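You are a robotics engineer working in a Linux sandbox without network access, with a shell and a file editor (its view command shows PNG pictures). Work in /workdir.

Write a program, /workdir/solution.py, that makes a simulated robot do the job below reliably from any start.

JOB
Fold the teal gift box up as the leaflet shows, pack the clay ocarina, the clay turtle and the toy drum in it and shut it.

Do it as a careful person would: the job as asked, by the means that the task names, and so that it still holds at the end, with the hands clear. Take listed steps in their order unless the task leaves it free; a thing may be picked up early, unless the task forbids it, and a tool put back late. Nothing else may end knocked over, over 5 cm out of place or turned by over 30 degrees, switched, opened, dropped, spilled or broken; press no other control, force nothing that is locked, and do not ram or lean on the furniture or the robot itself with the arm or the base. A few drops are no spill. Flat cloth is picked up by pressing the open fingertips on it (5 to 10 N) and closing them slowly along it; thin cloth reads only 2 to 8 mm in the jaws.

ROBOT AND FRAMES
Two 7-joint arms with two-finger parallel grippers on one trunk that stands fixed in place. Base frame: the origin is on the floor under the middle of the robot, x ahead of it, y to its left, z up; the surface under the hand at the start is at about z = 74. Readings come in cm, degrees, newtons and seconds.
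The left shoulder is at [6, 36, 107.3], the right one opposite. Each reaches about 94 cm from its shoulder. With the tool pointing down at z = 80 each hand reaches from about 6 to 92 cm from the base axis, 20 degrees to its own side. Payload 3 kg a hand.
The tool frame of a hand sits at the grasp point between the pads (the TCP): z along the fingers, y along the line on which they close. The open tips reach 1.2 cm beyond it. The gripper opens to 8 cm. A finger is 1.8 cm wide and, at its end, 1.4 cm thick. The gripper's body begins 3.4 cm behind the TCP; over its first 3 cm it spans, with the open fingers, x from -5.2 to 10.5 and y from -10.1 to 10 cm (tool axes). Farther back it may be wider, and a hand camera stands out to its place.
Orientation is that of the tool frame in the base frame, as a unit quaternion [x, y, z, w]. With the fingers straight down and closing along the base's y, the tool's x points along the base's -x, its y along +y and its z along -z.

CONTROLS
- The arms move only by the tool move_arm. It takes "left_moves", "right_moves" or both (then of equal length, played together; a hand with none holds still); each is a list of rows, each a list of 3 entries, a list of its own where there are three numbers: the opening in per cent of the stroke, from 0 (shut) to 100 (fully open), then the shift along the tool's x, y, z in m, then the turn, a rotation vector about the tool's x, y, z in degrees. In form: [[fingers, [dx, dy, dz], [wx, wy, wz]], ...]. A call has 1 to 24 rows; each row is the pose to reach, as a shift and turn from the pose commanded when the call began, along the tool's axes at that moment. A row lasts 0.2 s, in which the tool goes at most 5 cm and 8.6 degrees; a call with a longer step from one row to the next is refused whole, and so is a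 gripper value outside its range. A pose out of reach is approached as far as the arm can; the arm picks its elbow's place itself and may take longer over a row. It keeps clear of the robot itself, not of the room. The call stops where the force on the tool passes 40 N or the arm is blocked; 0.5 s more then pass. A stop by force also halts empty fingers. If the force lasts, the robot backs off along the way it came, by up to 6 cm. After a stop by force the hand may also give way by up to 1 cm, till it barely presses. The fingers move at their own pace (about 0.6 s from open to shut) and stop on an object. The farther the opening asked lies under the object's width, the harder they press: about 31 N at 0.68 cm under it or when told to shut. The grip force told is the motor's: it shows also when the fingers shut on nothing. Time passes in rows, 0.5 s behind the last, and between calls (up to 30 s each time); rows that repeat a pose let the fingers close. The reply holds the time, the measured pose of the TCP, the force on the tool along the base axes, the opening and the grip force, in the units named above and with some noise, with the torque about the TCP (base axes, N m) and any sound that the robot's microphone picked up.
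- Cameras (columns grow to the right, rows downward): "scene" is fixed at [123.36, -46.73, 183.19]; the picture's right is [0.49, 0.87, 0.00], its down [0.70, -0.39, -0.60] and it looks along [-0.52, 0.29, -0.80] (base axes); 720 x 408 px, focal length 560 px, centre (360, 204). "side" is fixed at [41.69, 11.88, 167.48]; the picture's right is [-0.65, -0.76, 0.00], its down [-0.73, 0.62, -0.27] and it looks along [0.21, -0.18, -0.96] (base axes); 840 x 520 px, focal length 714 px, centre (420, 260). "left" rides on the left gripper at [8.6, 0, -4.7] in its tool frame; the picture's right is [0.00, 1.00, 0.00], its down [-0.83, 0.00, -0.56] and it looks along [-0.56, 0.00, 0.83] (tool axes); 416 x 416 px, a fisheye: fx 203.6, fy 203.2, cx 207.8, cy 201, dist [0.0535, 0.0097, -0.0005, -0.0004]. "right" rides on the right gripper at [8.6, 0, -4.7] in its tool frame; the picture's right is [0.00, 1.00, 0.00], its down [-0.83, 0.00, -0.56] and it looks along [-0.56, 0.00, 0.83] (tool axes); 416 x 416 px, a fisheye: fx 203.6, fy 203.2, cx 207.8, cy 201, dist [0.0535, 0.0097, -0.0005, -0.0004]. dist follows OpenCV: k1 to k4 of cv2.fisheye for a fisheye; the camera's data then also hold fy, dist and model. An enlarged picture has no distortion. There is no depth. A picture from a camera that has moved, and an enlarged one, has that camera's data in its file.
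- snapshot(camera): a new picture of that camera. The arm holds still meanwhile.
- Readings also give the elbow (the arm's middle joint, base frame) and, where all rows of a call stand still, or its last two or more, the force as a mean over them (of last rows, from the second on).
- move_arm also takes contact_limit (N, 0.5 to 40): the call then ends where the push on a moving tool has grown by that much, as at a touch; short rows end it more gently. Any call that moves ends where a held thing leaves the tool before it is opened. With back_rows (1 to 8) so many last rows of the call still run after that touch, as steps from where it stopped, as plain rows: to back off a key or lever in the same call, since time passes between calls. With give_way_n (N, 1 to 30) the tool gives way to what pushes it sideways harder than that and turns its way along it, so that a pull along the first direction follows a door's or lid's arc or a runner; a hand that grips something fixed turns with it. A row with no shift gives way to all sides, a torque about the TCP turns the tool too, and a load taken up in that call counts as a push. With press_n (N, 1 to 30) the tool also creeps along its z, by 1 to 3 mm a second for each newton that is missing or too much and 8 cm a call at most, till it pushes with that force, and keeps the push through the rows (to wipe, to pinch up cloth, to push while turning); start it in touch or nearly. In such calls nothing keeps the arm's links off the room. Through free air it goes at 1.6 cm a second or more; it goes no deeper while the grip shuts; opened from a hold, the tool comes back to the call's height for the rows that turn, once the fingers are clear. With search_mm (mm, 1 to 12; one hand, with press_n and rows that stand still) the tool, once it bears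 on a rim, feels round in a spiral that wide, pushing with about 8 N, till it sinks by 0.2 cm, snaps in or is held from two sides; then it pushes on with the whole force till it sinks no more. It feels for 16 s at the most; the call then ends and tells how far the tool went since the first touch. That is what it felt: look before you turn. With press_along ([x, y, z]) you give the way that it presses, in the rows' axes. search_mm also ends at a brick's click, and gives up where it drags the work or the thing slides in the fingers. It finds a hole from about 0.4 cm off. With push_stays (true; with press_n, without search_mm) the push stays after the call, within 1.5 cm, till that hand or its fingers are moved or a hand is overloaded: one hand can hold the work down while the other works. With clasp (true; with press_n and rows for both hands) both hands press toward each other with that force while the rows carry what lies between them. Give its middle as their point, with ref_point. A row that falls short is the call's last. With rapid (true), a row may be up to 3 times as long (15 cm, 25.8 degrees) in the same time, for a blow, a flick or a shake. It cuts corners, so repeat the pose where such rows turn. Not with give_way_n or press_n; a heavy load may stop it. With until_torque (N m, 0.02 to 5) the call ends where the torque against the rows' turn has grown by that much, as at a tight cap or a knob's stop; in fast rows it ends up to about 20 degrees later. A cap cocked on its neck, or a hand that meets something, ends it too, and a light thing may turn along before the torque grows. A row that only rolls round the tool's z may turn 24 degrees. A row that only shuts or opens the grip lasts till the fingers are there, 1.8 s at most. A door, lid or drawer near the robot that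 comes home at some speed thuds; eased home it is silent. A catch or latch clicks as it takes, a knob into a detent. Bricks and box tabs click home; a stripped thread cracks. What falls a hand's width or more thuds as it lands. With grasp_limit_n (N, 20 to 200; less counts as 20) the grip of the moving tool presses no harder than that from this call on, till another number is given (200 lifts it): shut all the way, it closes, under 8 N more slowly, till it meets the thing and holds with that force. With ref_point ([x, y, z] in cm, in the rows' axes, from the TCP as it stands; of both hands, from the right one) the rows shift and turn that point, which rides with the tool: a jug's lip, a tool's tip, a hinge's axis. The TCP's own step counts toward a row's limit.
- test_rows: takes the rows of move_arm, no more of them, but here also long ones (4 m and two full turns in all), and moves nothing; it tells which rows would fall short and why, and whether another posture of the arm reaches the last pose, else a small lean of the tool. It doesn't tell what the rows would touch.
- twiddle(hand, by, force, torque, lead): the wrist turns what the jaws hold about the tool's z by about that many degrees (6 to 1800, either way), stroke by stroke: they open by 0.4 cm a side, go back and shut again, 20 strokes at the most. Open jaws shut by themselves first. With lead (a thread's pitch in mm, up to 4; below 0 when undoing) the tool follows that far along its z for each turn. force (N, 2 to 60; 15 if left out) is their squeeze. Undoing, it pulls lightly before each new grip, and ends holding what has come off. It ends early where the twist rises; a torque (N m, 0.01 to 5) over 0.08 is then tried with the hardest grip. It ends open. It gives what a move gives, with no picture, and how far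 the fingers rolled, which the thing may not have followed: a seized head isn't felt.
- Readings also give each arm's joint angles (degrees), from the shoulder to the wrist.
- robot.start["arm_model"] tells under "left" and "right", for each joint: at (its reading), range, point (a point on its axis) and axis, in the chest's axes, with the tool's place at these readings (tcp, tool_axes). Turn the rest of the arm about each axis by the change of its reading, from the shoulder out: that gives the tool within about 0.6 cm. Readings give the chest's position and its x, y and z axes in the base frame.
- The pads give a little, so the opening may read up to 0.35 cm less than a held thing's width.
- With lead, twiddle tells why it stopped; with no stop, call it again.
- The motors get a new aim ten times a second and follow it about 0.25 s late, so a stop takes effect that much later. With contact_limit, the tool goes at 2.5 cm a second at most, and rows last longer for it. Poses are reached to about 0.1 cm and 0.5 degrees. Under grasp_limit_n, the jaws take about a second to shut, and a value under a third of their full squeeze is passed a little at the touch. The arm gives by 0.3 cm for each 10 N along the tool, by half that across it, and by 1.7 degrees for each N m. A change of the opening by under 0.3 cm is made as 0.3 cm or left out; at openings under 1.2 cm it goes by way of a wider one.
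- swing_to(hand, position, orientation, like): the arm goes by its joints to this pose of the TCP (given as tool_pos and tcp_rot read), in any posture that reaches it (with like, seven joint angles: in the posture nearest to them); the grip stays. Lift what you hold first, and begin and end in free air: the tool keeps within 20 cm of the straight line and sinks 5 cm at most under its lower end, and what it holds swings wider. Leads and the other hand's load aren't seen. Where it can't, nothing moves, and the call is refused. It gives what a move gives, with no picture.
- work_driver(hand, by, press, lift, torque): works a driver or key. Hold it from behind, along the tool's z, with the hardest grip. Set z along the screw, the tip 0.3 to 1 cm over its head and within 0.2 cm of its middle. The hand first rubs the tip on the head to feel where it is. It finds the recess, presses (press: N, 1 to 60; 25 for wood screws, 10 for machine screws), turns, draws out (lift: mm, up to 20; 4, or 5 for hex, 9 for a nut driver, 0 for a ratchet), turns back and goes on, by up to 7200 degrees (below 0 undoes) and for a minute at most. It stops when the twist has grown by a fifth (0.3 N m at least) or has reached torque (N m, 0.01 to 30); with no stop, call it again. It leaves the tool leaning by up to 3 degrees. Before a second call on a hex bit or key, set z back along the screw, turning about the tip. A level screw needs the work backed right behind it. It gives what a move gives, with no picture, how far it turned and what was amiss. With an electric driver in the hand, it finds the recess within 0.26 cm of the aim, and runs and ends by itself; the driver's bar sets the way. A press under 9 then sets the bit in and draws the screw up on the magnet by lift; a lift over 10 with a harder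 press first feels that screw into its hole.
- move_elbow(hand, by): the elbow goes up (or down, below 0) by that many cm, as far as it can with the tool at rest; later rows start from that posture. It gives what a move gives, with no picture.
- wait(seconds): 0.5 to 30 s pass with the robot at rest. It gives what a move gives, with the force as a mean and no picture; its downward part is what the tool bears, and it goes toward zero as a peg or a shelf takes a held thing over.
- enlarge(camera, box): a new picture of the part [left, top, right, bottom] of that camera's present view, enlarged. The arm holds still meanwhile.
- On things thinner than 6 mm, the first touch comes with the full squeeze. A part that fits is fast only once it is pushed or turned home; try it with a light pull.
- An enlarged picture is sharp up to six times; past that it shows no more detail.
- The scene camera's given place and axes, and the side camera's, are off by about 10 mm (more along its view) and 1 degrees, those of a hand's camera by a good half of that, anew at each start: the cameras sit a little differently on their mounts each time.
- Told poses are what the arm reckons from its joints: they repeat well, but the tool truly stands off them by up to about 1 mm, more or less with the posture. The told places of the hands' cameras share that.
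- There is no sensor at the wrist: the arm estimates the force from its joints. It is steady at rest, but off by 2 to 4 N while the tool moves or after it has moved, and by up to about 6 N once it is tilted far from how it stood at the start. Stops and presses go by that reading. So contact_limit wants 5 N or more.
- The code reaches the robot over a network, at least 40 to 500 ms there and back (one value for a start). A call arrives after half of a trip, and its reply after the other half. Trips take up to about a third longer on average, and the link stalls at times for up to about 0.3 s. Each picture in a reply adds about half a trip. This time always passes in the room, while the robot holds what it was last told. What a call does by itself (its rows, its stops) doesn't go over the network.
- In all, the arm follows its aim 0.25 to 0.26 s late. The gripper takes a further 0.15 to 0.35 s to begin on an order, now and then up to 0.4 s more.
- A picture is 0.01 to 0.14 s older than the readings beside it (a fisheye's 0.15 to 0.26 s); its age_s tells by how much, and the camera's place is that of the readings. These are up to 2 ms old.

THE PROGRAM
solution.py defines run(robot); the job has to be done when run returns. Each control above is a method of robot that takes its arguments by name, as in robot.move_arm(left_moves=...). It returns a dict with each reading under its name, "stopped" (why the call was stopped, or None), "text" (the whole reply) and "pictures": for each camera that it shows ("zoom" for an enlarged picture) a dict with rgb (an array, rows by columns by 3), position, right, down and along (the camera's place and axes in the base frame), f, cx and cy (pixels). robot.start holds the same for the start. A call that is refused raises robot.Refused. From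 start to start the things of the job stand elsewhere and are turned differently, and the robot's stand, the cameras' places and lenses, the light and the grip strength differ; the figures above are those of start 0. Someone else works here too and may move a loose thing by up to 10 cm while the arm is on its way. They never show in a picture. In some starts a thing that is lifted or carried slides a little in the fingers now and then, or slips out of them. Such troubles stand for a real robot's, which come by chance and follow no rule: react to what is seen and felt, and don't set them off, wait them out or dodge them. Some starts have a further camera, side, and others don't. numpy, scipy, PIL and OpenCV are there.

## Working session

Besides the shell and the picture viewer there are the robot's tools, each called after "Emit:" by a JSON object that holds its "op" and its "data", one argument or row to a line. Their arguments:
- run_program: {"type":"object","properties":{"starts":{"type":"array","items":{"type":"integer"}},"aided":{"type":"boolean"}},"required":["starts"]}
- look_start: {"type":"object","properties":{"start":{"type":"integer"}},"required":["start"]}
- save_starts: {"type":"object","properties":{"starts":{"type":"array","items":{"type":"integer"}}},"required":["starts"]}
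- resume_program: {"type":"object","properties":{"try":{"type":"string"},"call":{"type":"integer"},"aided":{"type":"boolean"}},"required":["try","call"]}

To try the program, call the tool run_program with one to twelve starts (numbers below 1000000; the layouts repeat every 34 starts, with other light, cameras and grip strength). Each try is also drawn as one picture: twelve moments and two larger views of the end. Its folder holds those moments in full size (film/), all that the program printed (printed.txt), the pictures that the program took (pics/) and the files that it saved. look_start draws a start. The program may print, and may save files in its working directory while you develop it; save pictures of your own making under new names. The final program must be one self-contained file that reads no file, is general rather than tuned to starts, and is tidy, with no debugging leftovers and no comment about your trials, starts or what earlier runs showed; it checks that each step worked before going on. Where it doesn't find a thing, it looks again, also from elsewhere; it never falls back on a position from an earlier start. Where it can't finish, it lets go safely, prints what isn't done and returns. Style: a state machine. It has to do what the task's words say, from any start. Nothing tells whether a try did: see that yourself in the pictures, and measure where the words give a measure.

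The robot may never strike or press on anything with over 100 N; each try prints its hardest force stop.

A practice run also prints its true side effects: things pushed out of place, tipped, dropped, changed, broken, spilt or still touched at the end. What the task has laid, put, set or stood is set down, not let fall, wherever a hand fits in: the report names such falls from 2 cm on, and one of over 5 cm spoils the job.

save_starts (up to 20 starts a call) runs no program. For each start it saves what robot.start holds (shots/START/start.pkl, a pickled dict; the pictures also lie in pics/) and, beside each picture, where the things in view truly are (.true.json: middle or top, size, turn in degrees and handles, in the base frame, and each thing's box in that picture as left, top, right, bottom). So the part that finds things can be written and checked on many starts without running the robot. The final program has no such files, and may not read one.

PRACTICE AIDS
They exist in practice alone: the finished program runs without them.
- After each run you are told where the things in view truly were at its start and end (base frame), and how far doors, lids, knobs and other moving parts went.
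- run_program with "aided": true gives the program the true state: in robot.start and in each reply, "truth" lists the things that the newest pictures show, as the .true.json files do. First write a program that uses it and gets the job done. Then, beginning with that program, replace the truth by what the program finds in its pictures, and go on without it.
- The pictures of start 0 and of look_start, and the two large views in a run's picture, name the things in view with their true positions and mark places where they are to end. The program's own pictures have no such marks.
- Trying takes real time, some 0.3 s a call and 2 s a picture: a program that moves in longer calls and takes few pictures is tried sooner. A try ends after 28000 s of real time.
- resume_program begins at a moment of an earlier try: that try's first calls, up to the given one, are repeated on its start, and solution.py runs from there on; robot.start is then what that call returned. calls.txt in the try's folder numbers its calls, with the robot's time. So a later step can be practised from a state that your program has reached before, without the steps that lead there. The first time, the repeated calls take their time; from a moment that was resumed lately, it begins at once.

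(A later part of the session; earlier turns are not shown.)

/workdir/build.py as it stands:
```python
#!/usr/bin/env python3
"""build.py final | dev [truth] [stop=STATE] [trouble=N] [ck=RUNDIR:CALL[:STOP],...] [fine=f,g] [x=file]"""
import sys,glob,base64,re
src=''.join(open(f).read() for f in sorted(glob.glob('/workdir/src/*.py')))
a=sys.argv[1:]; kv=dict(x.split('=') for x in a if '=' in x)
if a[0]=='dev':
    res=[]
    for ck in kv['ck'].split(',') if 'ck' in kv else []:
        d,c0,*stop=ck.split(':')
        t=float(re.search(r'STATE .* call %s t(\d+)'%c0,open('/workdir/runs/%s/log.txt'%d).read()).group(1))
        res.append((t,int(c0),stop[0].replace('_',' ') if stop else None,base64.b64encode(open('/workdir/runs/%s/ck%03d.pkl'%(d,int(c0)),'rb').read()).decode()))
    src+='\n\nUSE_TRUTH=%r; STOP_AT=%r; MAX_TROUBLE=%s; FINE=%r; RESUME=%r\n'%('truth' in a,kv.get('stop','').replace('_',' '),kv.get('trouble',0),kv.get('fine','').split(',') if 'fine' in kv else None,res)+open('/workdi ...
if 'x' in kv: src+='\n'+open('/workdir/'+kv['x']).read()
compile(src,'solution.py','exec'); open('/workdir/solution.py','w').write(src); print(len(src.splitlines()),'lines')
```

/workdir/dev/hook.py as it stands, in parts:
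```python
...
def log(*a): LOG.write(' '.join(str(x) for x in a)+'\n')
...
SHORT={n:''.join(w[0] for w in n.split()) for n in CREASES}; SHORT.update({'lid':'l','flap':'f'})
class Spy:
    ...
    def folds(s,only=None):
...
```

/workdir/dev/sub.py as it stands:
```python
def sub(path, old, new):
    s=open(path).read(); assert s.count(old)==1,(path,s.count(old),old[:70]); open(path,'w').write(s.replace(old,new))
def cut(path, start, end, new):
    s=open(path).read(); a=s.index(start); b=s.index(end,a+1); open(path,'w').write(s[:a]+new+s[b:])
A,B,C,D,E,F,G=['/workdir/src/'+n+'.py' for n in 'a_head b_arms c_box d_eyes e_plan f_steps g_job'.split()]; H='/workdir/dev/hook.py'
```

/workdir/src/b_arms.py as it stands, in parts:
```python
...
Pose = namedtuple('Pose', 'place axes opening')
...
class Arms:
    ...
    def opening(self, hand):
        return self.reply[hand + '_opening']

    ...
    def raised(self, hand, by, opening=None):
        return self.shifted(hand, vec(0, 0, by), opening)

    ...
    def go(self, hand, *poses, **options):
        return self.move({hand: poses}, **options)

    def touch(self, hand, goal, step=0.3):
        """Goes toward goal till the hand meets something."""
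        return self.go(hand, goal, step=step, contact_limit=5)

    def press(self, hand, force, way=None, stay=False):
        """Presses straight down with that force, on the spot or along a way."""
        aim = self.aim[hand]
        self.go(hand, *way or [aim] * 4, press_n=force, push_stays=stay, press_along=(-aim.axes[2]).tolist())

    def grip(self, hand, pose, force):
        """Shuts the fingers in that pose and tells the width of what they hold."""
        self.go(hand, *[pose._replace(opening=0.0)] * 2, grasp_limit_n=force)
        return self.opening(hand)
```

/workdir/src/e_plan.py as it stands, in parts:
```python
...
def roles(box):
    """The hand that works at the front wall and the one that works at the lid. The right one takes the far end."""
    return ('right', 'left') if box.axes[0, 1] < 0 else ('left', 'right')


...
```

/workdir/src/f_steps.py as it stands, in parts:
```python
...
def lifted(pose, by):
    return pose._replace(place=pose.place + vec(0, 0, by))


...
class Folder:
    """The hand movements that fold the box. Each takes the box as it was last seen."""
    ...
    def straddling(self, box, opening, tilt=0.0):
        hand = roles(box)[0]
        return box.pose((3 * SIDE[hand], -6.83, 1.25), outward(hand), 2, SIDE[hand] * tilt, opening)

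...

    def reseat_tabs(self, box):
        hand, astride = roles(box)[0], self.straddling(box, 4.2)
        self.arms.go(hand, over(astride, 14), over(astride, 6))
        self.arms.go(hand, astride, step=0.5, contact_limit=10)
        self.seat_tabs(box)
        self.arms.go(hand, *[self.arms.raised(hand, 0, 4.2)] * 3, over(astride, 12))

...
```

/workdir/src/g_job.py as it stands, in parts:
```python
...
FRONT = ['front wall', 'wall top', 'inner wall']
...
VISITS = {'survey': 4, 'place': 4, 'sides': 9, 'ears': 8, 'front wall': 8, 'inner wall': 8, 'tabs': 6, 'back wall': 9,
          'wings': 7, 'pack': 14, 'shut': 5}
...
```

```bash
cd /workdir && ls runs | tail -12; cut -c1-190 runs/050*/log.txt | grep -v -E "views_from|rise/|swing|resync|^FULL|TOYS" | head -60; grep -h -B8 "heard" runs/0[2-4]*/log.txt | grep -v -E "views_from|rise/|swing|resync|^FULL|TOYS" | grep -B6 click | cut -c1-170 | tail -80
```

```text
046_start36
047_start36
048_start60
049_start60
050_start60
051_start36
052_start36
053_start36
054_start36
055_start36
056_start36
057_start60
STATE inner wall call 160 t353
  161 t355 lock_front/send  R(-3.05 -18.05 14.43|-1 2 -2|4.6) wt=35 fw=40
  162 t359 hold_ears/send  L(0.02 7.10 6.68|-2 1 1|8.0) 
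  163 t361 touch/send*  L(-0.09 7.13 5.94|-2 0 1|8.0) ls=75
  164 t366 press/send  L(-0.07 7.01 4.71|0 -0 14|4.9) box 0.4 -0.1 t0 rbe=87 rs=92 ls=92 lfe=88 rfe=88
  165 t368 press/send  L(-0.07 7.00 4.70|1 -0 16|4.9) box 0.4 -0.1 t0 
  166 t369 lock_front/send  R(-2.99 -18.00 7.31|-2 2 1|4.6) box 0.4 -0.1 t0 
  167 t374 lock_front/send  R(-3.03 -6.54 5.98|-1 -1 1|4.5) box 0.4 -0.1 t0 iw=14 wt=71 fw=90
      >> swept open 4.54 grip 0 fw=90.0 wt=70.6 iw=13.8 ls=92.0 rs=92.0 lfe=89.6 rfe=89.6
  168 t379 lock_front/send  R(-3.00 -6.32 1.34|-1 3 3|4.3) box 0.4 -0.1 t0 iw=52 wt=98
      >> down open 4.28 grip 0 fw=89.9 wt=97.6 iw=51.5 ls=91.5 rs=91.5 lfe=89.6 rfe=89.6
  169 t382 lock_front/send  R(-2.95 -6.73 1.36|3 3 0|2.3) box 0.4 -0.5 t0 lbe=82 rbe=81 iw=70 wt=92
      >> 1.8 open 2.26 grip 18 fw=89.3 wt=91.7 iw=69.5 ls=91.5 rs=91.5 lfe=89.6 rfe=89.6
  170 t383 grip/send  R(-2.95 -6.74 1.37|3 3 0|2.2) box 0.4 -0.5 t0 
      >> grip open 2.24 grip 17 fw=89.2 wt=90.9 iw=70.7 ls=91.5 rs=91.5 lfe=89.6 rfe=89.6
  171 t386 lock_front/send  R(-3.11 -7.14 1.51|-0 -7 3|1.2) box 0.3 -0.5 t0 iw=105 wt=70
      >> wiggle open 1.24 grip 15 fw=90.0 wt=70.1 iw=104.9 ls=91.5 rs=91.6 lfe=89.6 rfe=89.6
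  172 t389 lock_front/send  R(-3.06 -6.98 1.39|-1 -3 0|0.9) box 0.3 -0.1 t0 lbe=86 rbe=86 iw=108 wt=73
      >> wiggle open 0.92 grip 21 fw=90.1 wt=72.7 iw=107.5 ls=91.5 rs=91.6 lfe=89.7 rfe=89.7
  173 t391 lock_front/send  R(-2.99 -6.82 1.27|-3 -0 0|1.6) box 0.3 -0.1 t0 iw=105
      >> loose open 1.64 grip 0 fw=90.0 wt=73.6 iw=105.2 ls=91.5 rs=91.6 lfe=89.6 rfe=89.6
  174 t392 touch/send*  R(-3.00 -6.78 0.91|-3 1 -1|1.6) box 0.3 -0.1 t0 iw=102 wt=77
      >> touch open 1.64 grip 0 fw=89.6 wt=77.2 iw=101.8 ls=91.5 rs=91.6 lfe=89.6 rfe=89.6
  175 t394 press/send  R(-3.01 -6.83 0.86|-5 6 9|1.6) box 0.3 -0.1 t0 iw=98 wt=81 heard: click, click
      >> press open 1.64 grip 0 fw=89.5 wt=81.1 iw=98.0 ls=91.5 rs=91.5 lfe=89.6 rfe=89.6
  176 t397 press/send  R(-2.98 -6.92 0.87|-2 4 9|0.9) box 0.3 0.0 t0 
      >> press shut open 0.94 grip 21 fw=89.9 wt=81.5 iw=99.0 ls=91.5 rs=91.5 lfe=89.6 rfe=89.6
  177 t398 press/send  R(-2.98 -6.93 0.86|-4 9 19|0.9) box 0.3 0.0 t0 
      >> press 20 open 0.94 grip 21 fw=89.9 wt=81.8 iw=98.7 ls=91.5 rs=91.5 lfe=89.6 rfe=89.6
  178 t400 press/send  R(-2.97 -6.97 0.77|-4 10 20|2.0) box 0.3 -0.1 t0 iw=90 wt=90
      >> press open open 2.04 grip 0 fw=89.4 wt=89.5 iw=89.7 ls=91.5 rs=91.5 lfe=89.6 rfe=89.6
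  179 t401 lock_front/send  R(-2.96 -6.79 1.62|-1 1 -3|2.0) box 0.3 -0.1 t0 
      >> up open 2.04 grip 0 fw=89.4 wt=90.0 iw=89.2 ls=91.5 rs=91.5 lfe=89.6 rfe=89.6
  180 t404 lock_front/send  R(-3.08 -12.56 12.00|0 2 -3|4.6) box 0.3 -0.1 t0 
      >> left open 4.64 grip 0 fw=89.4 wt=90.0 iw=89.2 ls=91.5 rs=91.5 lfe=89.6 rfe=89.6
  181 t405 lock_front/send  L(-0.06 7.20 6.71|-3 1 -1|5.0) box 0.4 -0.1 t0 lbe=84 rbe=85
      >> free open 4.64 grip 0 fw=89.4 wt=90.0 iw=89.2 ls=91.3 rs=91.5 lfe=89.6 rfe=89.6
LOOK 186 (57.3 -12.5 89.7) mis 0.031 cpu 0.3 err -0.12 -0.02 -0.3 ls=93/91 rs=91/92 fw=90/89 wt=92/90 iw=90/89
## The box is folded, packed and shut.
END t411 lbe=84 rbe=85 rs=92 ls=91 rw=0 lw=0 lfe=90 rfe=90 bw=0 iw=89 l=-0 wt=90 fw=89
right joints allow a turn about the tool's z of: [120.0, -270.0]
chest position: [-0.0, 0.0, 107.28]
chest axes: [[1.0, 0.0, 0.0], [0.0, 1.0, 0.0], [0.0, 0.0, 1.0]]
stops so far: 2, the hardest at 44 N
stopped in row 8 (right hand): the force on the tool changed by as much as was asked; the commanded pose now lies on the row's line, as far along as the tool got
press 6 t273 L(17.89 7.92 14.02|-2 0 -0|0.0) R(-4.00 -6.83 5.49|-0 1 6|0.0) box 56.2 -3.8 74.2 91.0 0 bw=-1 fw=90 iw=99 lbe=83 lfe=90 ls=89 rbe=83 rfe=90 rlw=1 rs=89 wt=8
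['time_s: 273.3', 'heard: click, click', 'stops so far: 2, the hardest at 44 N']
--
  169 t361 inner_wall/lock_front  R(-2.98 -6.91 13.93|1 0 -1|3.0) box -0.1 0.0 t1 iw=104
  170 t363 inner_wall/lock_front  L(7.74 4.05 14.02|1 -1 0|4.0) 
LOOK 174 (56.7 -11.8 90.0) mis 0.028 cpu 0.3 err -0.12 0.01 0.0 ls=90/88 rs=89/88 fw=90/90
STATE tabs call 174 t368
  175 t373 tabs/click_tabs  R(-3.95 -6.74 6.24|2 0 0|0.0) 
  176 t375 click_tabs/touch*  R(-3.95 -6.74 5.54|1 1 0|0.0) wt=80 iw=99 heard: click, click
--
LOOK 188 (53.1 -4.0 90.6) mis 0.034 cpu 0.2 err 0.08 0.01 0.6 ls=90/89 rs=90/89 fw=90/90
STATE tabs call 188 t439
  189 t445 click_tabs/send  R(-3.98 -6.77 6.37|1 0 -1|0.0) 
  190 t447 touch/send*  R(-4.02 -6.70 5.50|1 1 0|0.0) 
  191 t449 press/send  R(-3.99 -6.85 5.44|-1 3 16|0.0) box 0.1 0.0 t1 wt=82 iw=97 heard: click, click
```

```bash
cd /workdir && cat > dev/x8.py <<'E'
def seat_tabs(self, box):
    arms, hand = self.arms, roles(box)[0]
    def note(t):
        f=arms.robot.folds(); log('      >>',t,'open %.2f grip %.0f'%(arms.opening(hand),arms.reply[hand+'_grasp_force']),' '.join('%s=%.1f'%(SHORT[n],f[n]) for n in FRONT),'sum %.1f'%sum(f[n] for n in FRONT),'clicks',arms.clicks)
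    arms.go(hand, *[self.straddling(box, opening) for opening in np.repeat((3.4, 2.6, 1.8), 3)], grasp_limit_n=40)
    arms.grip(hand, self.straddling(box, 0), 40); note('pinch')
    arms.go(hand, *[self.straddling(box, 1.6)] * 4); note('loose')
    arms.touch(hand, lifted(self.straddling(box, 1.6), -1), step=0.15); note('touch')
    def rock(angle,opening):
        aim=arms.aim[hand]; pivot=aim.place-3.4*aim.axes[:,2]
        R=Rotation.from_rotvec(np.radians(angle)*aim.axes[:,0]).as_matrix()
        return Pose(pivot+R@(aim.place-pivot),R@aim.axes,opening)
    for force in (12,22):
        arms.press(hand, force, [arms.raised(hand,0,1.6)]*5); note('press %d'%force)
        for o in (1.25,1.05):
            arms.press(hand, force, [arms.raised(hand,0,o)]*8); note('press %d at %.2f'%(force,o))
            if arms.clicks: break
        if arms.clicks: break
    if not arms.clicks:
        for a in (2,-4,2):
            arms.press(hand,22,[rock(a*k/3,1.05) for k in (1,2,3,3,3)]); note('rock %d'%a)
    arms.press(hand, 18, [arms.raised(hand, 0, 2.0)] * 6); note('open')
    arms.go(hand, arms.raised(hand, 2)); note('up')
Folder.seat_tabs=seat_tabs
VISITS['inner wall']=2
E
./build.py dev ck=043_start60:177,041_start47:128,049_start60:187 trouble=3 stop=back_wall x=dev/x8.py
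```

```text
1644 lines
```

Emit:
{"op": "resume_program", "data": {
  "try": "043_start60",
  "call": 177,
  "aided": true
}}

```text
start 60: the program ran to its end; ended at 523 s after 59 calls; force stops 2, the hardest at 40 N; side effects: none; picture: runs/058_start60/film.png
truly, at the start (base frame, cm): teal gift box middle [69.2, -2.0, 74.1], turned 93.0 degrees; clay ocarina middle [89.9, 13.2, 75.1], turned 107.0 degrees; teal gift box inside top [69.0, -2.0, 74.3], turned 93.0 degrees; clay turtle middle [64.6, 16.7, 75.1], turned 131.0 degrees; toy drum middle [56.0, 17.5, 75.1], turned -102.0 degrees; leaflet middle [65.0, 32.3, 87.3], turned 0.0 degrees; teal gift box left back ear middle [60.0, -12.7, 74.1], turned to 0.0 degrees (shut 90.0, open 0.0); teal gift box left lid wing middle [50.4, -12.0, 74.1], turned to 0.0 degrees (shut 90.0, open 0.0); teal gift box left side middle [69.7, -12.2, 74.1], turned to -0.0 degrees (shut 90.0, open 0.0); teal gift box right lid wing middle [49.5, 6.2, 74.1], turned to 0.0 degrees (shut 90.0, open 0.0); teal gift box back wall middle [59.5, -2.5, 74.1], turned to -0.0 degrees (shut 90.0, open 0.0); teal gift box lid middle [50.3, -2.9, 74.1], turned to 0.0 degrees (shut 90.0, open 0.0); teal gift box right back ear middle [59.0, 7.7, 74.1], turned to 0.0 degrees (shut 90.0, open 0.0); teal gift box left front ear middle [79.4, -11.7, 74.1], turned to -0.0 degrees (shut 90.0, open 0.0); teal gift box lid flap middle [41.5, -3.3, 74.1], turned to 0.0 degrees (shut 90.0, open 0.0); teal gift box right side middle [68.7, 8.2, 74.1], turned to -0.0 degrees (shut 90.0, open 0.0)
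truly, at the end (base frame, cm): teal gift box middle [58.2, -13.1, 74.2], turned 91.0 degrees; clay ocarina middle [89.9, 13.2, 75.1], turned 107.0 degrees; teal gift box inside top [58.0, -13.1, 74.3], turned 91.0 degrees; clay turtle middle [64.6, 16.7, 75.1], turned 131.0 degrees; toy drum middle [56.0, 17.5, 75.1], turned -102.0 degrees; teal gift box left back ear middle [51.2, -18.3, 76.9], turned to 84.7 degrees (shut 90.0, open 0.0); teal gift box right back ear middle [50.8, -8.2, 76.9], turned to 81.7 degrees (shut 90.0, open 0.0); teal gift box left side middle [58.3, -21.0, 76.7], turned to 85.3 degrees (shut 90.0, open 0.0); teal gift box right side middle [58.0, -5.2, 76.7], turned to 85.0 degrees (shut 90.0, open 0.0); teal gift box left lid wing middle [39.1, -22.6, 74.2], turned to 0.0 degrees (shut 90.0, open 0.0); teal gift box right lid wing middle [38.8, -4.3, 74.2], turned to 0.4 degrees (shut 90.0, open 0.0); teal gift box back wall middle [48.4, -13.3, 74.1], turned to -0.0 degrees (shut 90.0, open 0.0); teal gift box lid middle [39.2, -13.5, 74.2], turned to 0.0 degrees (shut 90.0, open 0.0); teal gift box left front ear middle [65.4, -17.9, 76.9], turned to 84.4 degrees (shut 90.0, open 0.0); teal gift box inner wall middle [65.9, -13.0, 79.4], turned to 62.5 degrees (shut 90.0, open 0.0); teal gift box right front ear middle [65.1, -8.0, 76.9], turned to 85.6 degrees (shut 90.0, open 0.0)
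truly, parts that move: teal gift box left back ear turns from 90 (shut) to 0 (open) degrees: 0 at the start, 0 to 92 on the way, 84.7 at the end; teal gift box left lid wing turns from 90 (shut) to 0 (open) degrees: 0 at the start, 0 to 0 on the way, 0 at the end; teal gift box left side turns from 90 (shut) to 0 (open) degrees: -0 at the start, -0 to 91.7 on the way, 85.3 at the end; teal gift box right lid wing turns from 90 (shut) to 0 (open) degrees: 0 at the start, 0 to 0.4 on the way, 0.4 at the end; teal gift box back wall turns from 90 (shut) to 0 (open) degrees: -0 at the start, -0 to 2 on the way, -0 at the end; teal gift box lid turns from 90 (shut) to 0 (open) degrees: 0 at the start, -0.1 to 0 on the way, 0 at the end; teal gift box right back ear turns from 90 (shut) to 0 (open) degrees: 0 at the start, 0 to 84.7 on the way, 81.7 at the end; teal gift box left front ear turns from 90 (shut) to 0 (open) degrees: -0 at the start, -0 to 89.8 on the way, 84.4 at the end
Not done: inner wall, tabs, back wall, wings, pack, shut
```

```bash
cd /workdir && cut -c1-190 runs/058_start60/log.txt | grep -v -E "views_from|rise/|swing|resync|^FULL|TOYS" | head -75
```

```text
STATE inner wall call 177 t394
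  178 t396 tuck_front/send  R(-3.06 -10.69 12.12|-1 1 -3|7.8) wt=54 fw=51
  179 t400 hold_ears/send  L(-0.17 7.31 6.68|-1 1 2|8.0) 
  180 t403 touch/send*  L(-0.18 7.34 5.40|-2 3 0|8.0) ls=85
  181 t408 press/send  L(-0.12 7.24 4.73|2 3 13|5.1) rbe=91 rs=89 ls=92 lfe=89
  182 t409 press/send  L(-0.11 7.27 4.72|1 1 15|5.1) 
  183 t412 tuck_front/send  R(-2.92 -10.69 5.06|1 1 1|7.8) 
  184 t416 tuck_front/send  R(-3.01 -5.49 5.31|-1 1 -1|4.8) box -0.3 -0.1 t2 rfe=89 fw=82
  185 t419 tuck_front/send  R(-2.95 -6.38 1.42|-0 3 3|4.2) box -0.3 -0.1 t0 iw=97 fw=87
  186 t422 seat_tabs/send  R(-2.98 -6.73 1.27|1 4 -0|1.9) box -0.2 -0.3 t1 rbe=88 iw=106 wt=62
  187 t424 grip/send  R(-3.13 -6.95 1.31|-2 0 -2|0.9) box -0.2 -0.1 t1 lbe=85 rbe=90 iw=113 wt=67
      >> pinch open 0.92 grip 21 fw=90.1 wt=67.3 iw=112.6 sum 270.0 clicks 0
  188 t426 seat_tabs/send  R(-2.92 -6.79 1.32|-1 3 -3|1.7) box -0.2 -0.1 t1 iw=104
      >> loose open 1.66 grip 1 fw=89.4 wt=69.1 iw=103.6 sum 262.1 clicks 0
  189 t427 touch/send*  R(-2.97 -6.74 1.00|-1 2 -0|1.6) 
      >> touch open 1.64 grip 0 fw=89.3 wt=70.1 iw=102.1 sum 261.5 clicks 0
  190 t429 press/send  R(-2.94 -6.83 0.94|-3 10 14|1.7) wt=73
      >> press 12 open 1.66 grip 1 fw=89.2 wt=72.8 iw=100.2 sum 262.2 clicks 0
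  191 t431 press/send  R(-2.93 -6.79 0.94|-4 6 13|1.5) 
      >> press 12 at 1.25 open 1.48 grip 8 fw=89.3 wt=72.7 iw=100.3 sum 262.3 clicks 0
  192 t434 press/send  R(-2.93 -6.80 0.94|-3 6 11|1.5) 
      >> press 12 at 1.05 open 1.46 grip 12 fw=89.3 wt=72.5 iw=100.7 sum 262.5 clicks 0
  193 t436 press/send  R(-2.93 -6.88 0.94|-4 11 21|1.7) 
      >> press 22 open 1.68 grip 2 fw=89.3 wt=72.5 iw=100.7 sum 262.5 clicks 0
  194 t438 press/send  R(-2.92 -6.83 0.94|-4 11 22|1.5) 
      >> press 22 at 1.25 open 1.52 grip 5 fw=89.3 wt=72.5 iw=100.7 sum 262.5 clicks 0
  195 t441 press/send  R(-2.92 -6.80 0.94|-4 10 21|1.4) 
      >> press 22 at 1.05 open 1.44 grip 12 fw=89.3 wt=72.5 iw=100.8 sum 262.6 clicks 0
  196 t442 press/send  R(-2.92 -6.84 0.94|-4 13 21|1.5) 
      >> rock 2 open 1.46 grip 13 fw=89.3 wt=72.2 iw=101.3 sum 262.8 clicks 0
  197 t444 press/send  R(-2.91 -6.80 0.94|-3 9 24|1.4) 
      >> rock -4 open 1.40 grip 11 fw=89.3 wt=72.1 iw=101.6 sum 263.0 clicks 0
  198 t446 press/send  R(-2.91 -6.82 0.94|-4 10 23|1.4) 
      >> rock 2 open 1.40 grip 10 fw=89.4 wt=72.0 iw=101.7 sum 263.1 clicks 0
  199 t448 press/send  R(-2.89 -6.93 0.94|-1 7 18|2.0) 
      >> open open 1.98 grip 0 fw=89.2 wt=72.3 iw=101.1 sum 262.6 clicks 0
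  200 t449 seat_tabs/send  R(-2.96 -6.73 1.96|-2 0 -1|2.0) 
      >> up open 1.98 grip 0 fw=89.3 wt=71.9 iw=101.4 sum 262.6 clicks 0
  201 t451 tuck_front/send  R(-2.93 -12.56 12.08|-1 1 -0|4.6) iw=86
  202 t452 tuck_front/send  L(-0.08 7.29 6.99|-1 1 -0|5.0) rbe=85 rs=84 ls=84 lfe=85 rfe=85 iw=60 wt=53 fw=51
LOOK 206 (57.8 -12.7 90.2) mis 0.028 cpu 0.2 err -0.10 0.04 0.2 ls=86/84 rs=85/84 fw=56/51 wt=48/53 iw=65/60
STATE inner wall call 206 t457
  207 t461 tuck_front/send  R(-3.05 -10.79 12.12|-2 0 -1|8.0) 
  208 t465 hold_ears/send  L(-0.08 7.16 6.67|-0 1 2|8.0) 
  209 t467 touch/send*  L(-0.16 7.14 5.43|-2 1 2|8.0) ls=86
  210 t473 press/send  L(-0.01 7.08 4.85|1 2 14|5.0) box -0.5 0.0 t0 rs=91 ls=92 lfe=89 rfe=88
  211 t474 press/send  L(-0.01 7.07 4.84|2 2 16|5.0) box -0.5 0.0 t0 
  212 t477 tuck_front/send  R(-2.95 -10.80 5.01|-2 1 1|8.0) box -0.5 0.0 t0 
  213 t481 tuck_front/send  R(-2.98 -5.52 5.26|0 2 -0|4.8) box -0.5 -0.1 t2 fw=81
  214 t484 tuck_front/send  R(-3.05 -6.49 1.36|0 3 2|4.2) box -0.5 -0.1 t0 iw=104 wt=50 fw=88
  215 t487 seat_tabs/send  R(-3.06 -6.79 1.25|-0 3 -2|1.8) box -0.5 -0.2 t1 rbe=85 iw=110 wt=60
  216 t488 grip/send  R(-3.06 -6.95 1.31|-2 0 -3|0.9) box -0.5 -0.2 t1 iw=115 wt=65
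      >> pinch open 0.92 grip 21 fw=90.2 wt=65.0 iw=114.8 sum 270.0 clicks 0
  217 t490 seat_tabs/send  R(-2.95 -6.81 1.30|-2 3 -2|1.6) box -0.5 -0.2 t1 iw=106 wt=67
      >> loose open 1.64 grip 0 fw=89.5 wt=67.2 iw=105.8 sum 262.5 clicks 0
  218 t492 touch/send*  R(-3.00 -6.77 1.00|-2 2 -0|1.6) box -0.5 -0.2 t0 
      >> touch open 1.64 grip 1 fw=89.4 wt=68.3 iw=104.0 sum 261.7 clicks 0
  219 t493 press/send  R(-3.00 -6.85 0.93|-3 7 12|1.7) box -0.5 -0.2 t0 iw=101 wt=72
      >> press 12 open 1.66 grip 1 fw=89.3 wt=72.3 iw=100.9 sum 262.5 clicks 0
  220 t496 press/send  R(-2.99 -6.79 0.93|-5 9 12|1.5) box -0.5 -0.2 t0 
      >> press 12 at 1.25 open 1.46 grip 5 fw=89.3 wt=72.5 iw=100.7 sum 262.5 clicks 0
  221 t499 press/send  R(-2.99 -6.81 0.93|-3 8 11|1.4) box -0.5 -0.2 t0 
      >> press 12 at 1.05 open 1.40 grip 12 fw=89.4 wt=71.9 iw=101.8 sum 263.1 clicks 0
  222 t500 press/send*  R(-3.00 -6.87 0.96|-1 3 1|2.2) box -0.5 -0.2 t0 
      >> press 22 open 2.18 grip 0 fw=89.3 wt=71.5 iw=102.3 sum 263.1 clicks 0
  223 t502 press/send  R(-2.99 -6.92 0.93|-5 13 23|1.4) box -0.5 -0.3 t0 
      >> press 22 at 1.25 open 1.40 grip 4 fw=89.4 wt=71.5 iw=102.9 sum 263.8 clicks 0
  224 t504 press/send  R(-2.99 -6.94 0.93|-3 13 21|1.4) box -0.5 -0.3 t0 
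      >> press 22 at 1.05 open 1.36 grip 12 fw=89.4 wt=71.4 iw=102.9 sum 263.7 clicks 0
  225 t506 press/send  R(-2.96 -7.05 0.96|-6 11 23|1.4) box -0.4 -0.4 t0 rs=88
      >> rock 2 open 1.36 grip 12 fw=89.6 wt=71.0 iw=103.7 sum 264.3 clicks 0
  226 t508 press/send  R(-2.96 -7.01 0.95|-5 4 21|1.3) box -0.4 -0.4 t0 
      >> rock -4 open 1.28 grip 10 fw=89.5 wt=71.0 iw=104.0 sum 264.5 clicks 0
  227 t510 press/send  R(-2.96 -7.02 0.96|-5 7 21|1.3) box -0.4 -0.4 t0 
      >> rock 2 open 1.28 grip 9 fw=89.7 wt=70.7 iw=104.3 sum 264.7 clicks 0
```

```bash
cd /workdir && cat > dev/x8.py <<'E'
def seat_tabs(self, box):
    arms, hand = self.arms, roles(box)[0]
    def note(t):
        f=arms.robot.folds(); log('      >>',t,'open %.2f grip %.0f'%(arms.opening(hand),arms.reply[hand+'_grasp_force']),' '.join('%s=%.1f'%(SHORT[n],f[n]) for n in FRONT),'sum %.1f'%sum(f[n] for n in FRONT),'clicks',arms.clicks)
    arms.go(hand, *[self.straddling(box, opening) for opening in np.repeat((3.4, 2.6, 1.8), 3)], grasp_limit_n=40)
    arms.grip(hand, self.straddling(box, 0), 40); note('pinch')
    for _ in range(5):
        if arms.opening(hand) > 1.1:
            arms.go(hand, *[self.straddling(box, 0, tilt) for tilt in (3, 6, 6, 3, 0, -3, -3, 0, 0)], grasp_limit_n=40); note('rock')
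    light=self.straddling(box, arms.opening(hand)-0.2)
    arms.go(hand, *[light] * 6); note('light')
    arms.touch(hand, lifted(light, -1), step=0.15); note('touch')
    arms.press(hand, 16, [arms.aim[hand]]*6); note('press')
    arms.press(hand, 16, [arms.raised(hand, 0, 2.0)] * 6); note('open')
    arms.go(hand, arms.raised(hand, 2)); note('up')
Folder.seat_tabs=seat_tabs
VISITS['inner wall']=2
E
./build.py dev ck=043_start60:177,041_start47:128,049_start60:187 trouble=3 stop=back_wall x=dev/x8.py
```

```text
1636 lines
```

Emit:
{"op": "resume_program", "data": {
  "try": "043_start60",
  "call": 177,
  "aided": true
}}

```text
start 60: the program ran to its end; ended at 467 s after 35 calls; force stops 0; side effects: none; picture: runs/059_start60/film.png
truly, at the start (base frame, cm): teal gift box middle [69.2, -2.0, 74.1], turned 93.0 degrees; clay ocarina middle [89.9, 13.2, 75.1], turned 107.0 degrees; teal gift box inside top [69.0, -2.0, 74.3], turned 93.0 degrees; clay turtle middle [64.6, 16.7, 75.1], turned 131.0 degrees; toy drum middle [56.0, 17.5, 75.1], turned -102.0 degrees; leaflet middle [65.0, 32.3, 87.3], turned 0.0 degrees; teal gift box left back ear middle [60.0, -12.7, 74.1], turned to 0.0 degrees (shut 90.0, open 0.0); teal gift box left lid wing middle [50.4, -12.0, 74.1], turned to 0.0 degrees (shut 90.0, open 0.0); teal gift box left side middle [69.7, -12.2, 74.1], turned to -0.0 degrees (shut 90.0, open 0.0); teal gift box right lid wing middle [49.5, 6.2, 74.1], turned to 0.0 degrees (shut 90.0, open 0.0); teal gift box back wall middle [59.5, -2.5, 74.1], turned to -0.0 degrees (shut 90.0, open 0.0); teal gift box lid middle [50.3, -2.9, 74.1], turned to 0.0 degrees (shut 90.0, open 0.0); teal gift box right back ear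 middle [59.0, 7.7, 74.1], turned to 0.0 degrees (shut 90.0, open 0.0); teal gift box left front ear middle [79.4, -11.7, 74.1], turned to -0.0 degrees (shut 90.0, open 0.0); teal gift box lid flap middle [41.5, -3.3, 74.1], turned to 0.0 degrees (shut 90.0, open 0.0); teal gift box right side middle [68.7, 8.2, 74.1], turned to -0.0 degrees (shut 90.0, open 0.0)
truly, at the end (base frame, cm): teal gift box middle [57.8, -12.9, 74.1], turned 90.0 degrees; clay ocarina middle [89.9, 13.2, 75.1], turned 107.0 degrees; teal gift box inside top [57.6, -12.9, 74.3], turned 90.0 degrees; clay turtle middle [64.6, 16.7, 75.1], turned 131.0 degrees; toy drum middle [56.0, 17.5, 75.1], turned -102.0 degrees; teal gift box left back ear middle [50.7, -17.8, 76.8], turned to 84.7 degrees (shut 90.0, open 0.0); teal gift box right back ear middle [50.6, -8.2, 76.7], turned to 83.0 degrees (shut 90.0, open 0.0); teal gift box left side middle [57.9, -20.6, 76.7], turned to 88.8 degrees (shut 90.0, open 0.0); teal gift box right side middle [57.7, -5.3, 76.7], turned to 91.0 degrees (shut 90.0, open 0.0); teal gift box left lid wing middle [38.6, -22.2, 74.2], turned to 0.0 degrees (shut 90.0, open 0.0); teal gift box right lid wing middle [38.5, -3.9, 74.2], turned to 0.4 degrees (shut 90.0, open 0.0); teal gift box back wall middle [48.1, -13.0, 74.2], turned to 0.0 degrees (shut 90.0, open 0.0); teal gift box wall top middle [64.6, -12.8, 79.3], turned to 83.0 degrees (shut 90.0, open 0.0); teal gift box left front ear middle [64.7, -17.6, 76.8], turned to 89.6 degrees (shut 90.0, open 0.0); teal gift box right front ear middle [64.6, -8.2, 76.7], turned to 89.6 degrees (shut 90.0, open 0.0); teal gift box lid middle [38.9, -13.1, 74.2], turned to -0.1 degrees (shut 90.0, open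 0.0)
truly, parts that move: teal gift box left back ear turns from 90 (shut) to 0 (open) degrees: 0 at the start, 0 to 92.2 on the way, 84.7 at the end; teal gift box left lid wing turns from 90 (shut) to 0 (open) degrees: 0 at the start, 0 to 0 on the way, 0 at the end; teal gift box left side turns from 90 (shut) to 0 (open) degrees: -0 at the start, -0 to 89.9 on the way, 88.8 at the end; teal gift box right lid wing turns from 90 (shut) to 0 (open) degrees: 0 at the start, 0 to 0.4 on the way, 0.4 at the end; teal gift box back wall turns from 90 (shut) to 0 (open) degrees: -0 at the start, -1 to 2 on the way, 0 at the end; teal gift box lid turns from 90 (shut) to 0 (open) degrees: 0 at the start, -0.1 to 0 on the way, -0.1 at the end; teal gift box right back ear turns from 90 (shut) to 0 (open) degrees: 0 at the start, 0 to 84.1 on the way, 83 at the end; teal gift box left front ear turns from 90 (shut) to 0 (open) degrees: -0 at the start, -0 to 89.8 on the way, 89.6 at the end
The box is folded, packed and shut.
```

```bash
cd /workdir && cut -c1-190 runs/059_start60/log.txt | grep -v -E "views_from|rise/|swing|resync|^FULL|TOYS" | head -50
```

```text
STATE inner wall call 177 t394
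  178 t396 tuck_front/send  R(-3.06 -10.69 12.12|-1 1 -3|7.8) wt=54 fw=51
  179 t400 hold_ears/send  L(-0.17 7.31 6.68|-1 1 2|8.0) 
  180 t403 touch/send*  L(-0.18 7.34 5.40|-2 3 0|8.0) ls=85
  181 t408 press/send  L(-0.12 7.25 4.73|2 3 13|5.1) rbe=91 rs=89 ls=92 lfe=89
  182 t409 press/send  L(-0.11 7.27 4.72|1 1 15|5.1) 
  183 t412 tuck_front/send  R(-2.93 -10.71 5.07|0 0 0|7.8) 
  184 t416 tuck_front/send  R(-3.02 -5.49 5.32|-0 1 -2|4.8) box -0.3 -0.1 t2 rfe=89 fw=82
  185 t419 tuck_front/send  R(-2.96 -6.37 1.42|-0 3 4|4.3) box -0.3 -0.1 t0 iw=100 wt=52 fw=87
  186 t422 seat_tabs/send  R(-2.93 -6.79 1.27|-0 5 1|1.8) box -0.2 -0.2 t1 iw=110 wt=61 fw=89
  187 t424 grip/send  R(-3.02 -6.91 1.31|-1 0 -1|0.9) box -0.2 -0.1 t1 iw=115 wt=65
      >> pinch open 0.92 grip 21 fw=90.2 wt=65.2 iw=114.6 sum 270.0 clicks 0
  188 t426 seat_tabs/send  R(-3.01 -6.92 1.26|-1 0 -1|0.9) box -0.2 -0.1 t1 
      >> light open 0.92 grip 6 fw=90.2 wt=65.5 iw=114.3 sum 270.0 clicks 0
  189 t427 touch/send*  R(-2.99 -6.95 1.09|-1 -0 1|0.9) 
      >> touch open 0.92 grip 6 fw=90.2 wt=66.4 iw=113.4 sum 270.0 clicks 0
  190 t429 press/send  R(-2.98 -6.96 0.99|-2 3 15|0.9) iw=110 wt=70
      >> press open 0.92 grip 6 fw=90.0 wt=70.0 iw=110.1 sum 270.1 clicks 0
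  191 t431 press/send  R(-2.97 -6.98 0.96|-3 4 17|2.0) iw=106 wt=73
      >> open open 2.04 grip 0 fw=89.6 wt=72.7 iw=106.2 sum 268.5 clicks 0
  192 t432 seat_tabs/send  R(-2.99 -6.80 2.13|1 2 -3|2.0) 
      >> up open 2.04 grip 0 fw=89.7 wt=72.8 iw=106.1 sum 268.6 clicks 0
  193 t435 tuck_front/send  R(-3.00 -12.48 11.94|0 2 -1|4.6) 
  194 t436 tuck_front/send  L(-0.14 7.35 6.97|-2 1 -1|5.0) rbe=85
LOOK 198 (57.8 -12.7 89.9) mis 0.028 cpu 0.3 err -0.08 0.06 -0.1 ls=95/92 rs=90/90 fw=91/90 wt=81/73 iw=90/106
STATE inner wall call 198 t441
STATE tabs call 198 t441
  199 t445 reseat_tabs/send  R(-2.96 -6.87 5.92|-1 1 -0|4.2) 
  200 t448 reseat_tabs/send  R(-2.99 -6.80 1.20|-1 2 3|4.2) 
  201 t451 seat_tabs/send  R(-3.00 -6.82 1.21|-1 2 3|1.8) 
  202 t453 grip/send  R(-3.00 -6.82 1.20|-1 2 3|0.9) wt=76
      >> pinch open 0.92 grip 21 fw=89.8 wt=75.6 iw=104.7 sum 270.1 clicks 0
  203 t454 seat_tabs/send  R(-3.00 -6.82 1.20|-1 2 3|0.9) 
      >> light open 0.94 grip 9 fw=89.8 wt=75.6 iw=104.7 sum 270.1 clicks 0
  204 t456 touch/send*  R(-3.01 -6.82 1.19|-1 2 3|0.9) 
      >> touch open 0.94 grip 9 fw=89.8 wt=75.8 iw=104.5 sum 270.1 clicks 0
  205 t458 press/send  R(-2.94 -6.92 0.87|-2 5 15|1.0) iw=99 wt=81 heard: click, click
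      >> press open 0.96 grip 8 fw=89.6 wt=81.2 iw=99.2 sum 270.0 clicks 2
  206 t460 press/send  R(-2.95 -7.05 0.84|-3 5 15|2.0) box -0.2 -0.0 t1 iw=96
      >> open open 2.04 grip 0 fw=89.5 wt=83.0 iw=96.1 sum 268.6 clicks 2
  207 t461 seat_tabs/send  R(-2.99 -6.85 2.03|-2 1 -3|2.0) 
      >> up open 2.04 grip 0 fw=89.5 wt=83.0 iw=96.1 sum 268.6 clicks 2
  208 t464 reseat_tabs/send  R(-2.99 -6.83 12.06|1 1 -0|4.2) 
LOOK 212 (57.8 -12.8 90.6) mis 0.024 cpu 0.2 err -0.12 -0.02 0.6 ls=94/91 rs=90/89 fw=90/90 wt=78/83 iw=92/96
STATE tabs call 212 t467
## The box is folded, packed and shut.
END t467 lbe=83 rbe=85 rs=89 ls=91 lw=0 rw=0 bw=0 l=-0 lfe=90 rfe=90 iw=96 wt=83 fw=90
```

```bash
cd /workdir && PYTHONPATH=dev python3 - <<'E'
from sub import *
cut(F,'''        arms.grip(hand, self.straddling(box, 0), 40)
''','''    def reseat_tabs''','''        for _ in range(7):
            width = arms.grip(hand, self.straddling(box, 0), 40)
            if width > 1.1:
                arms.go(hand, *[self.straddling(box, 0, tilt) for tilt in (3, 6, 6, 3, 0, -3, -3, 0, 0)], grasp_limit_n=40)
            elif width > 0.7:
                lightly = self.straddling(box, width - 0.2)
                arms.go(hand, *[lightly] * 6)
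                arms.touch(hand, lifted(lightly, -1), step=0.15)
                arms.press(hand, 20, [arms.aim[hand]] * 6)
                arms.press(hand, 16, [arms.raised(hand, 0, 2.0)] * 6)
                arms.go(hand, self.straddling(box, 2))
            if arms.clicks and width <= 1.1 or width <= 0.7:
                return

''')
E
sed -n '/def seat_tabs/,/def lid_holder/p' src/f_steps.py; ./build.py dev trouble=6
```

```text
    def seat_tabs(self, box):
        """Pinches the inner wall to the front wall, rocking it over the base, and presses its tabs home by the palm."""
        arms, hand = self.arms, roles(box)[0]
        arms.go(hand, *[self.straddling(box, opening) for opening in np.repeat((3.4, 2.6, 1.8), 3)], grasp_limit_n=40)
        for _ in range(7):
            width = arms.grip(hand, self.straddling(box, 0), 40)
            if width > 1.1:
                arms.go(hand, *[self.straddling(box, 0, tilt) for tilt in (3, 6, 6, 3, 0, -3, -3, 0, 0)], grasp_limit_n=40)
            elif width > 0.7:
                lightly = self.straddling(box, width - 0.2)
                arms.go(hand, *[lightly] * 6)
                arms.touch(hand, lifted(lightly, -1), step=0.15)
                arms.press(hand, 20, [arms.aim[hand]] * 6)
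                arms.press(hand, 16, [arms.raised(hand, 0, 2.0)] * 6)
                arms.go(hand, self.straddling(box, 2))
            if arms.clicks and width <= 1.1 or width <= 0.7:
                return

    def reseat_tabs(self, box):
        hand, astride = roles(box)[0], self.straddling(box, 4.2)
        self.arms.go(hand, over(astride, 14), over(astride, 6))
        self.arms.go(hand, astride, step=0.5, contact_limit=10)
        self.seat_tabs(box)
        self.arms.go(hand, *[self.arms.raised(hand, 0, 4.2)] * 3, over(astride, 12))

    def lid_holder(self, box, hand, spot, angle, clear=0.0):
1619 lines
```

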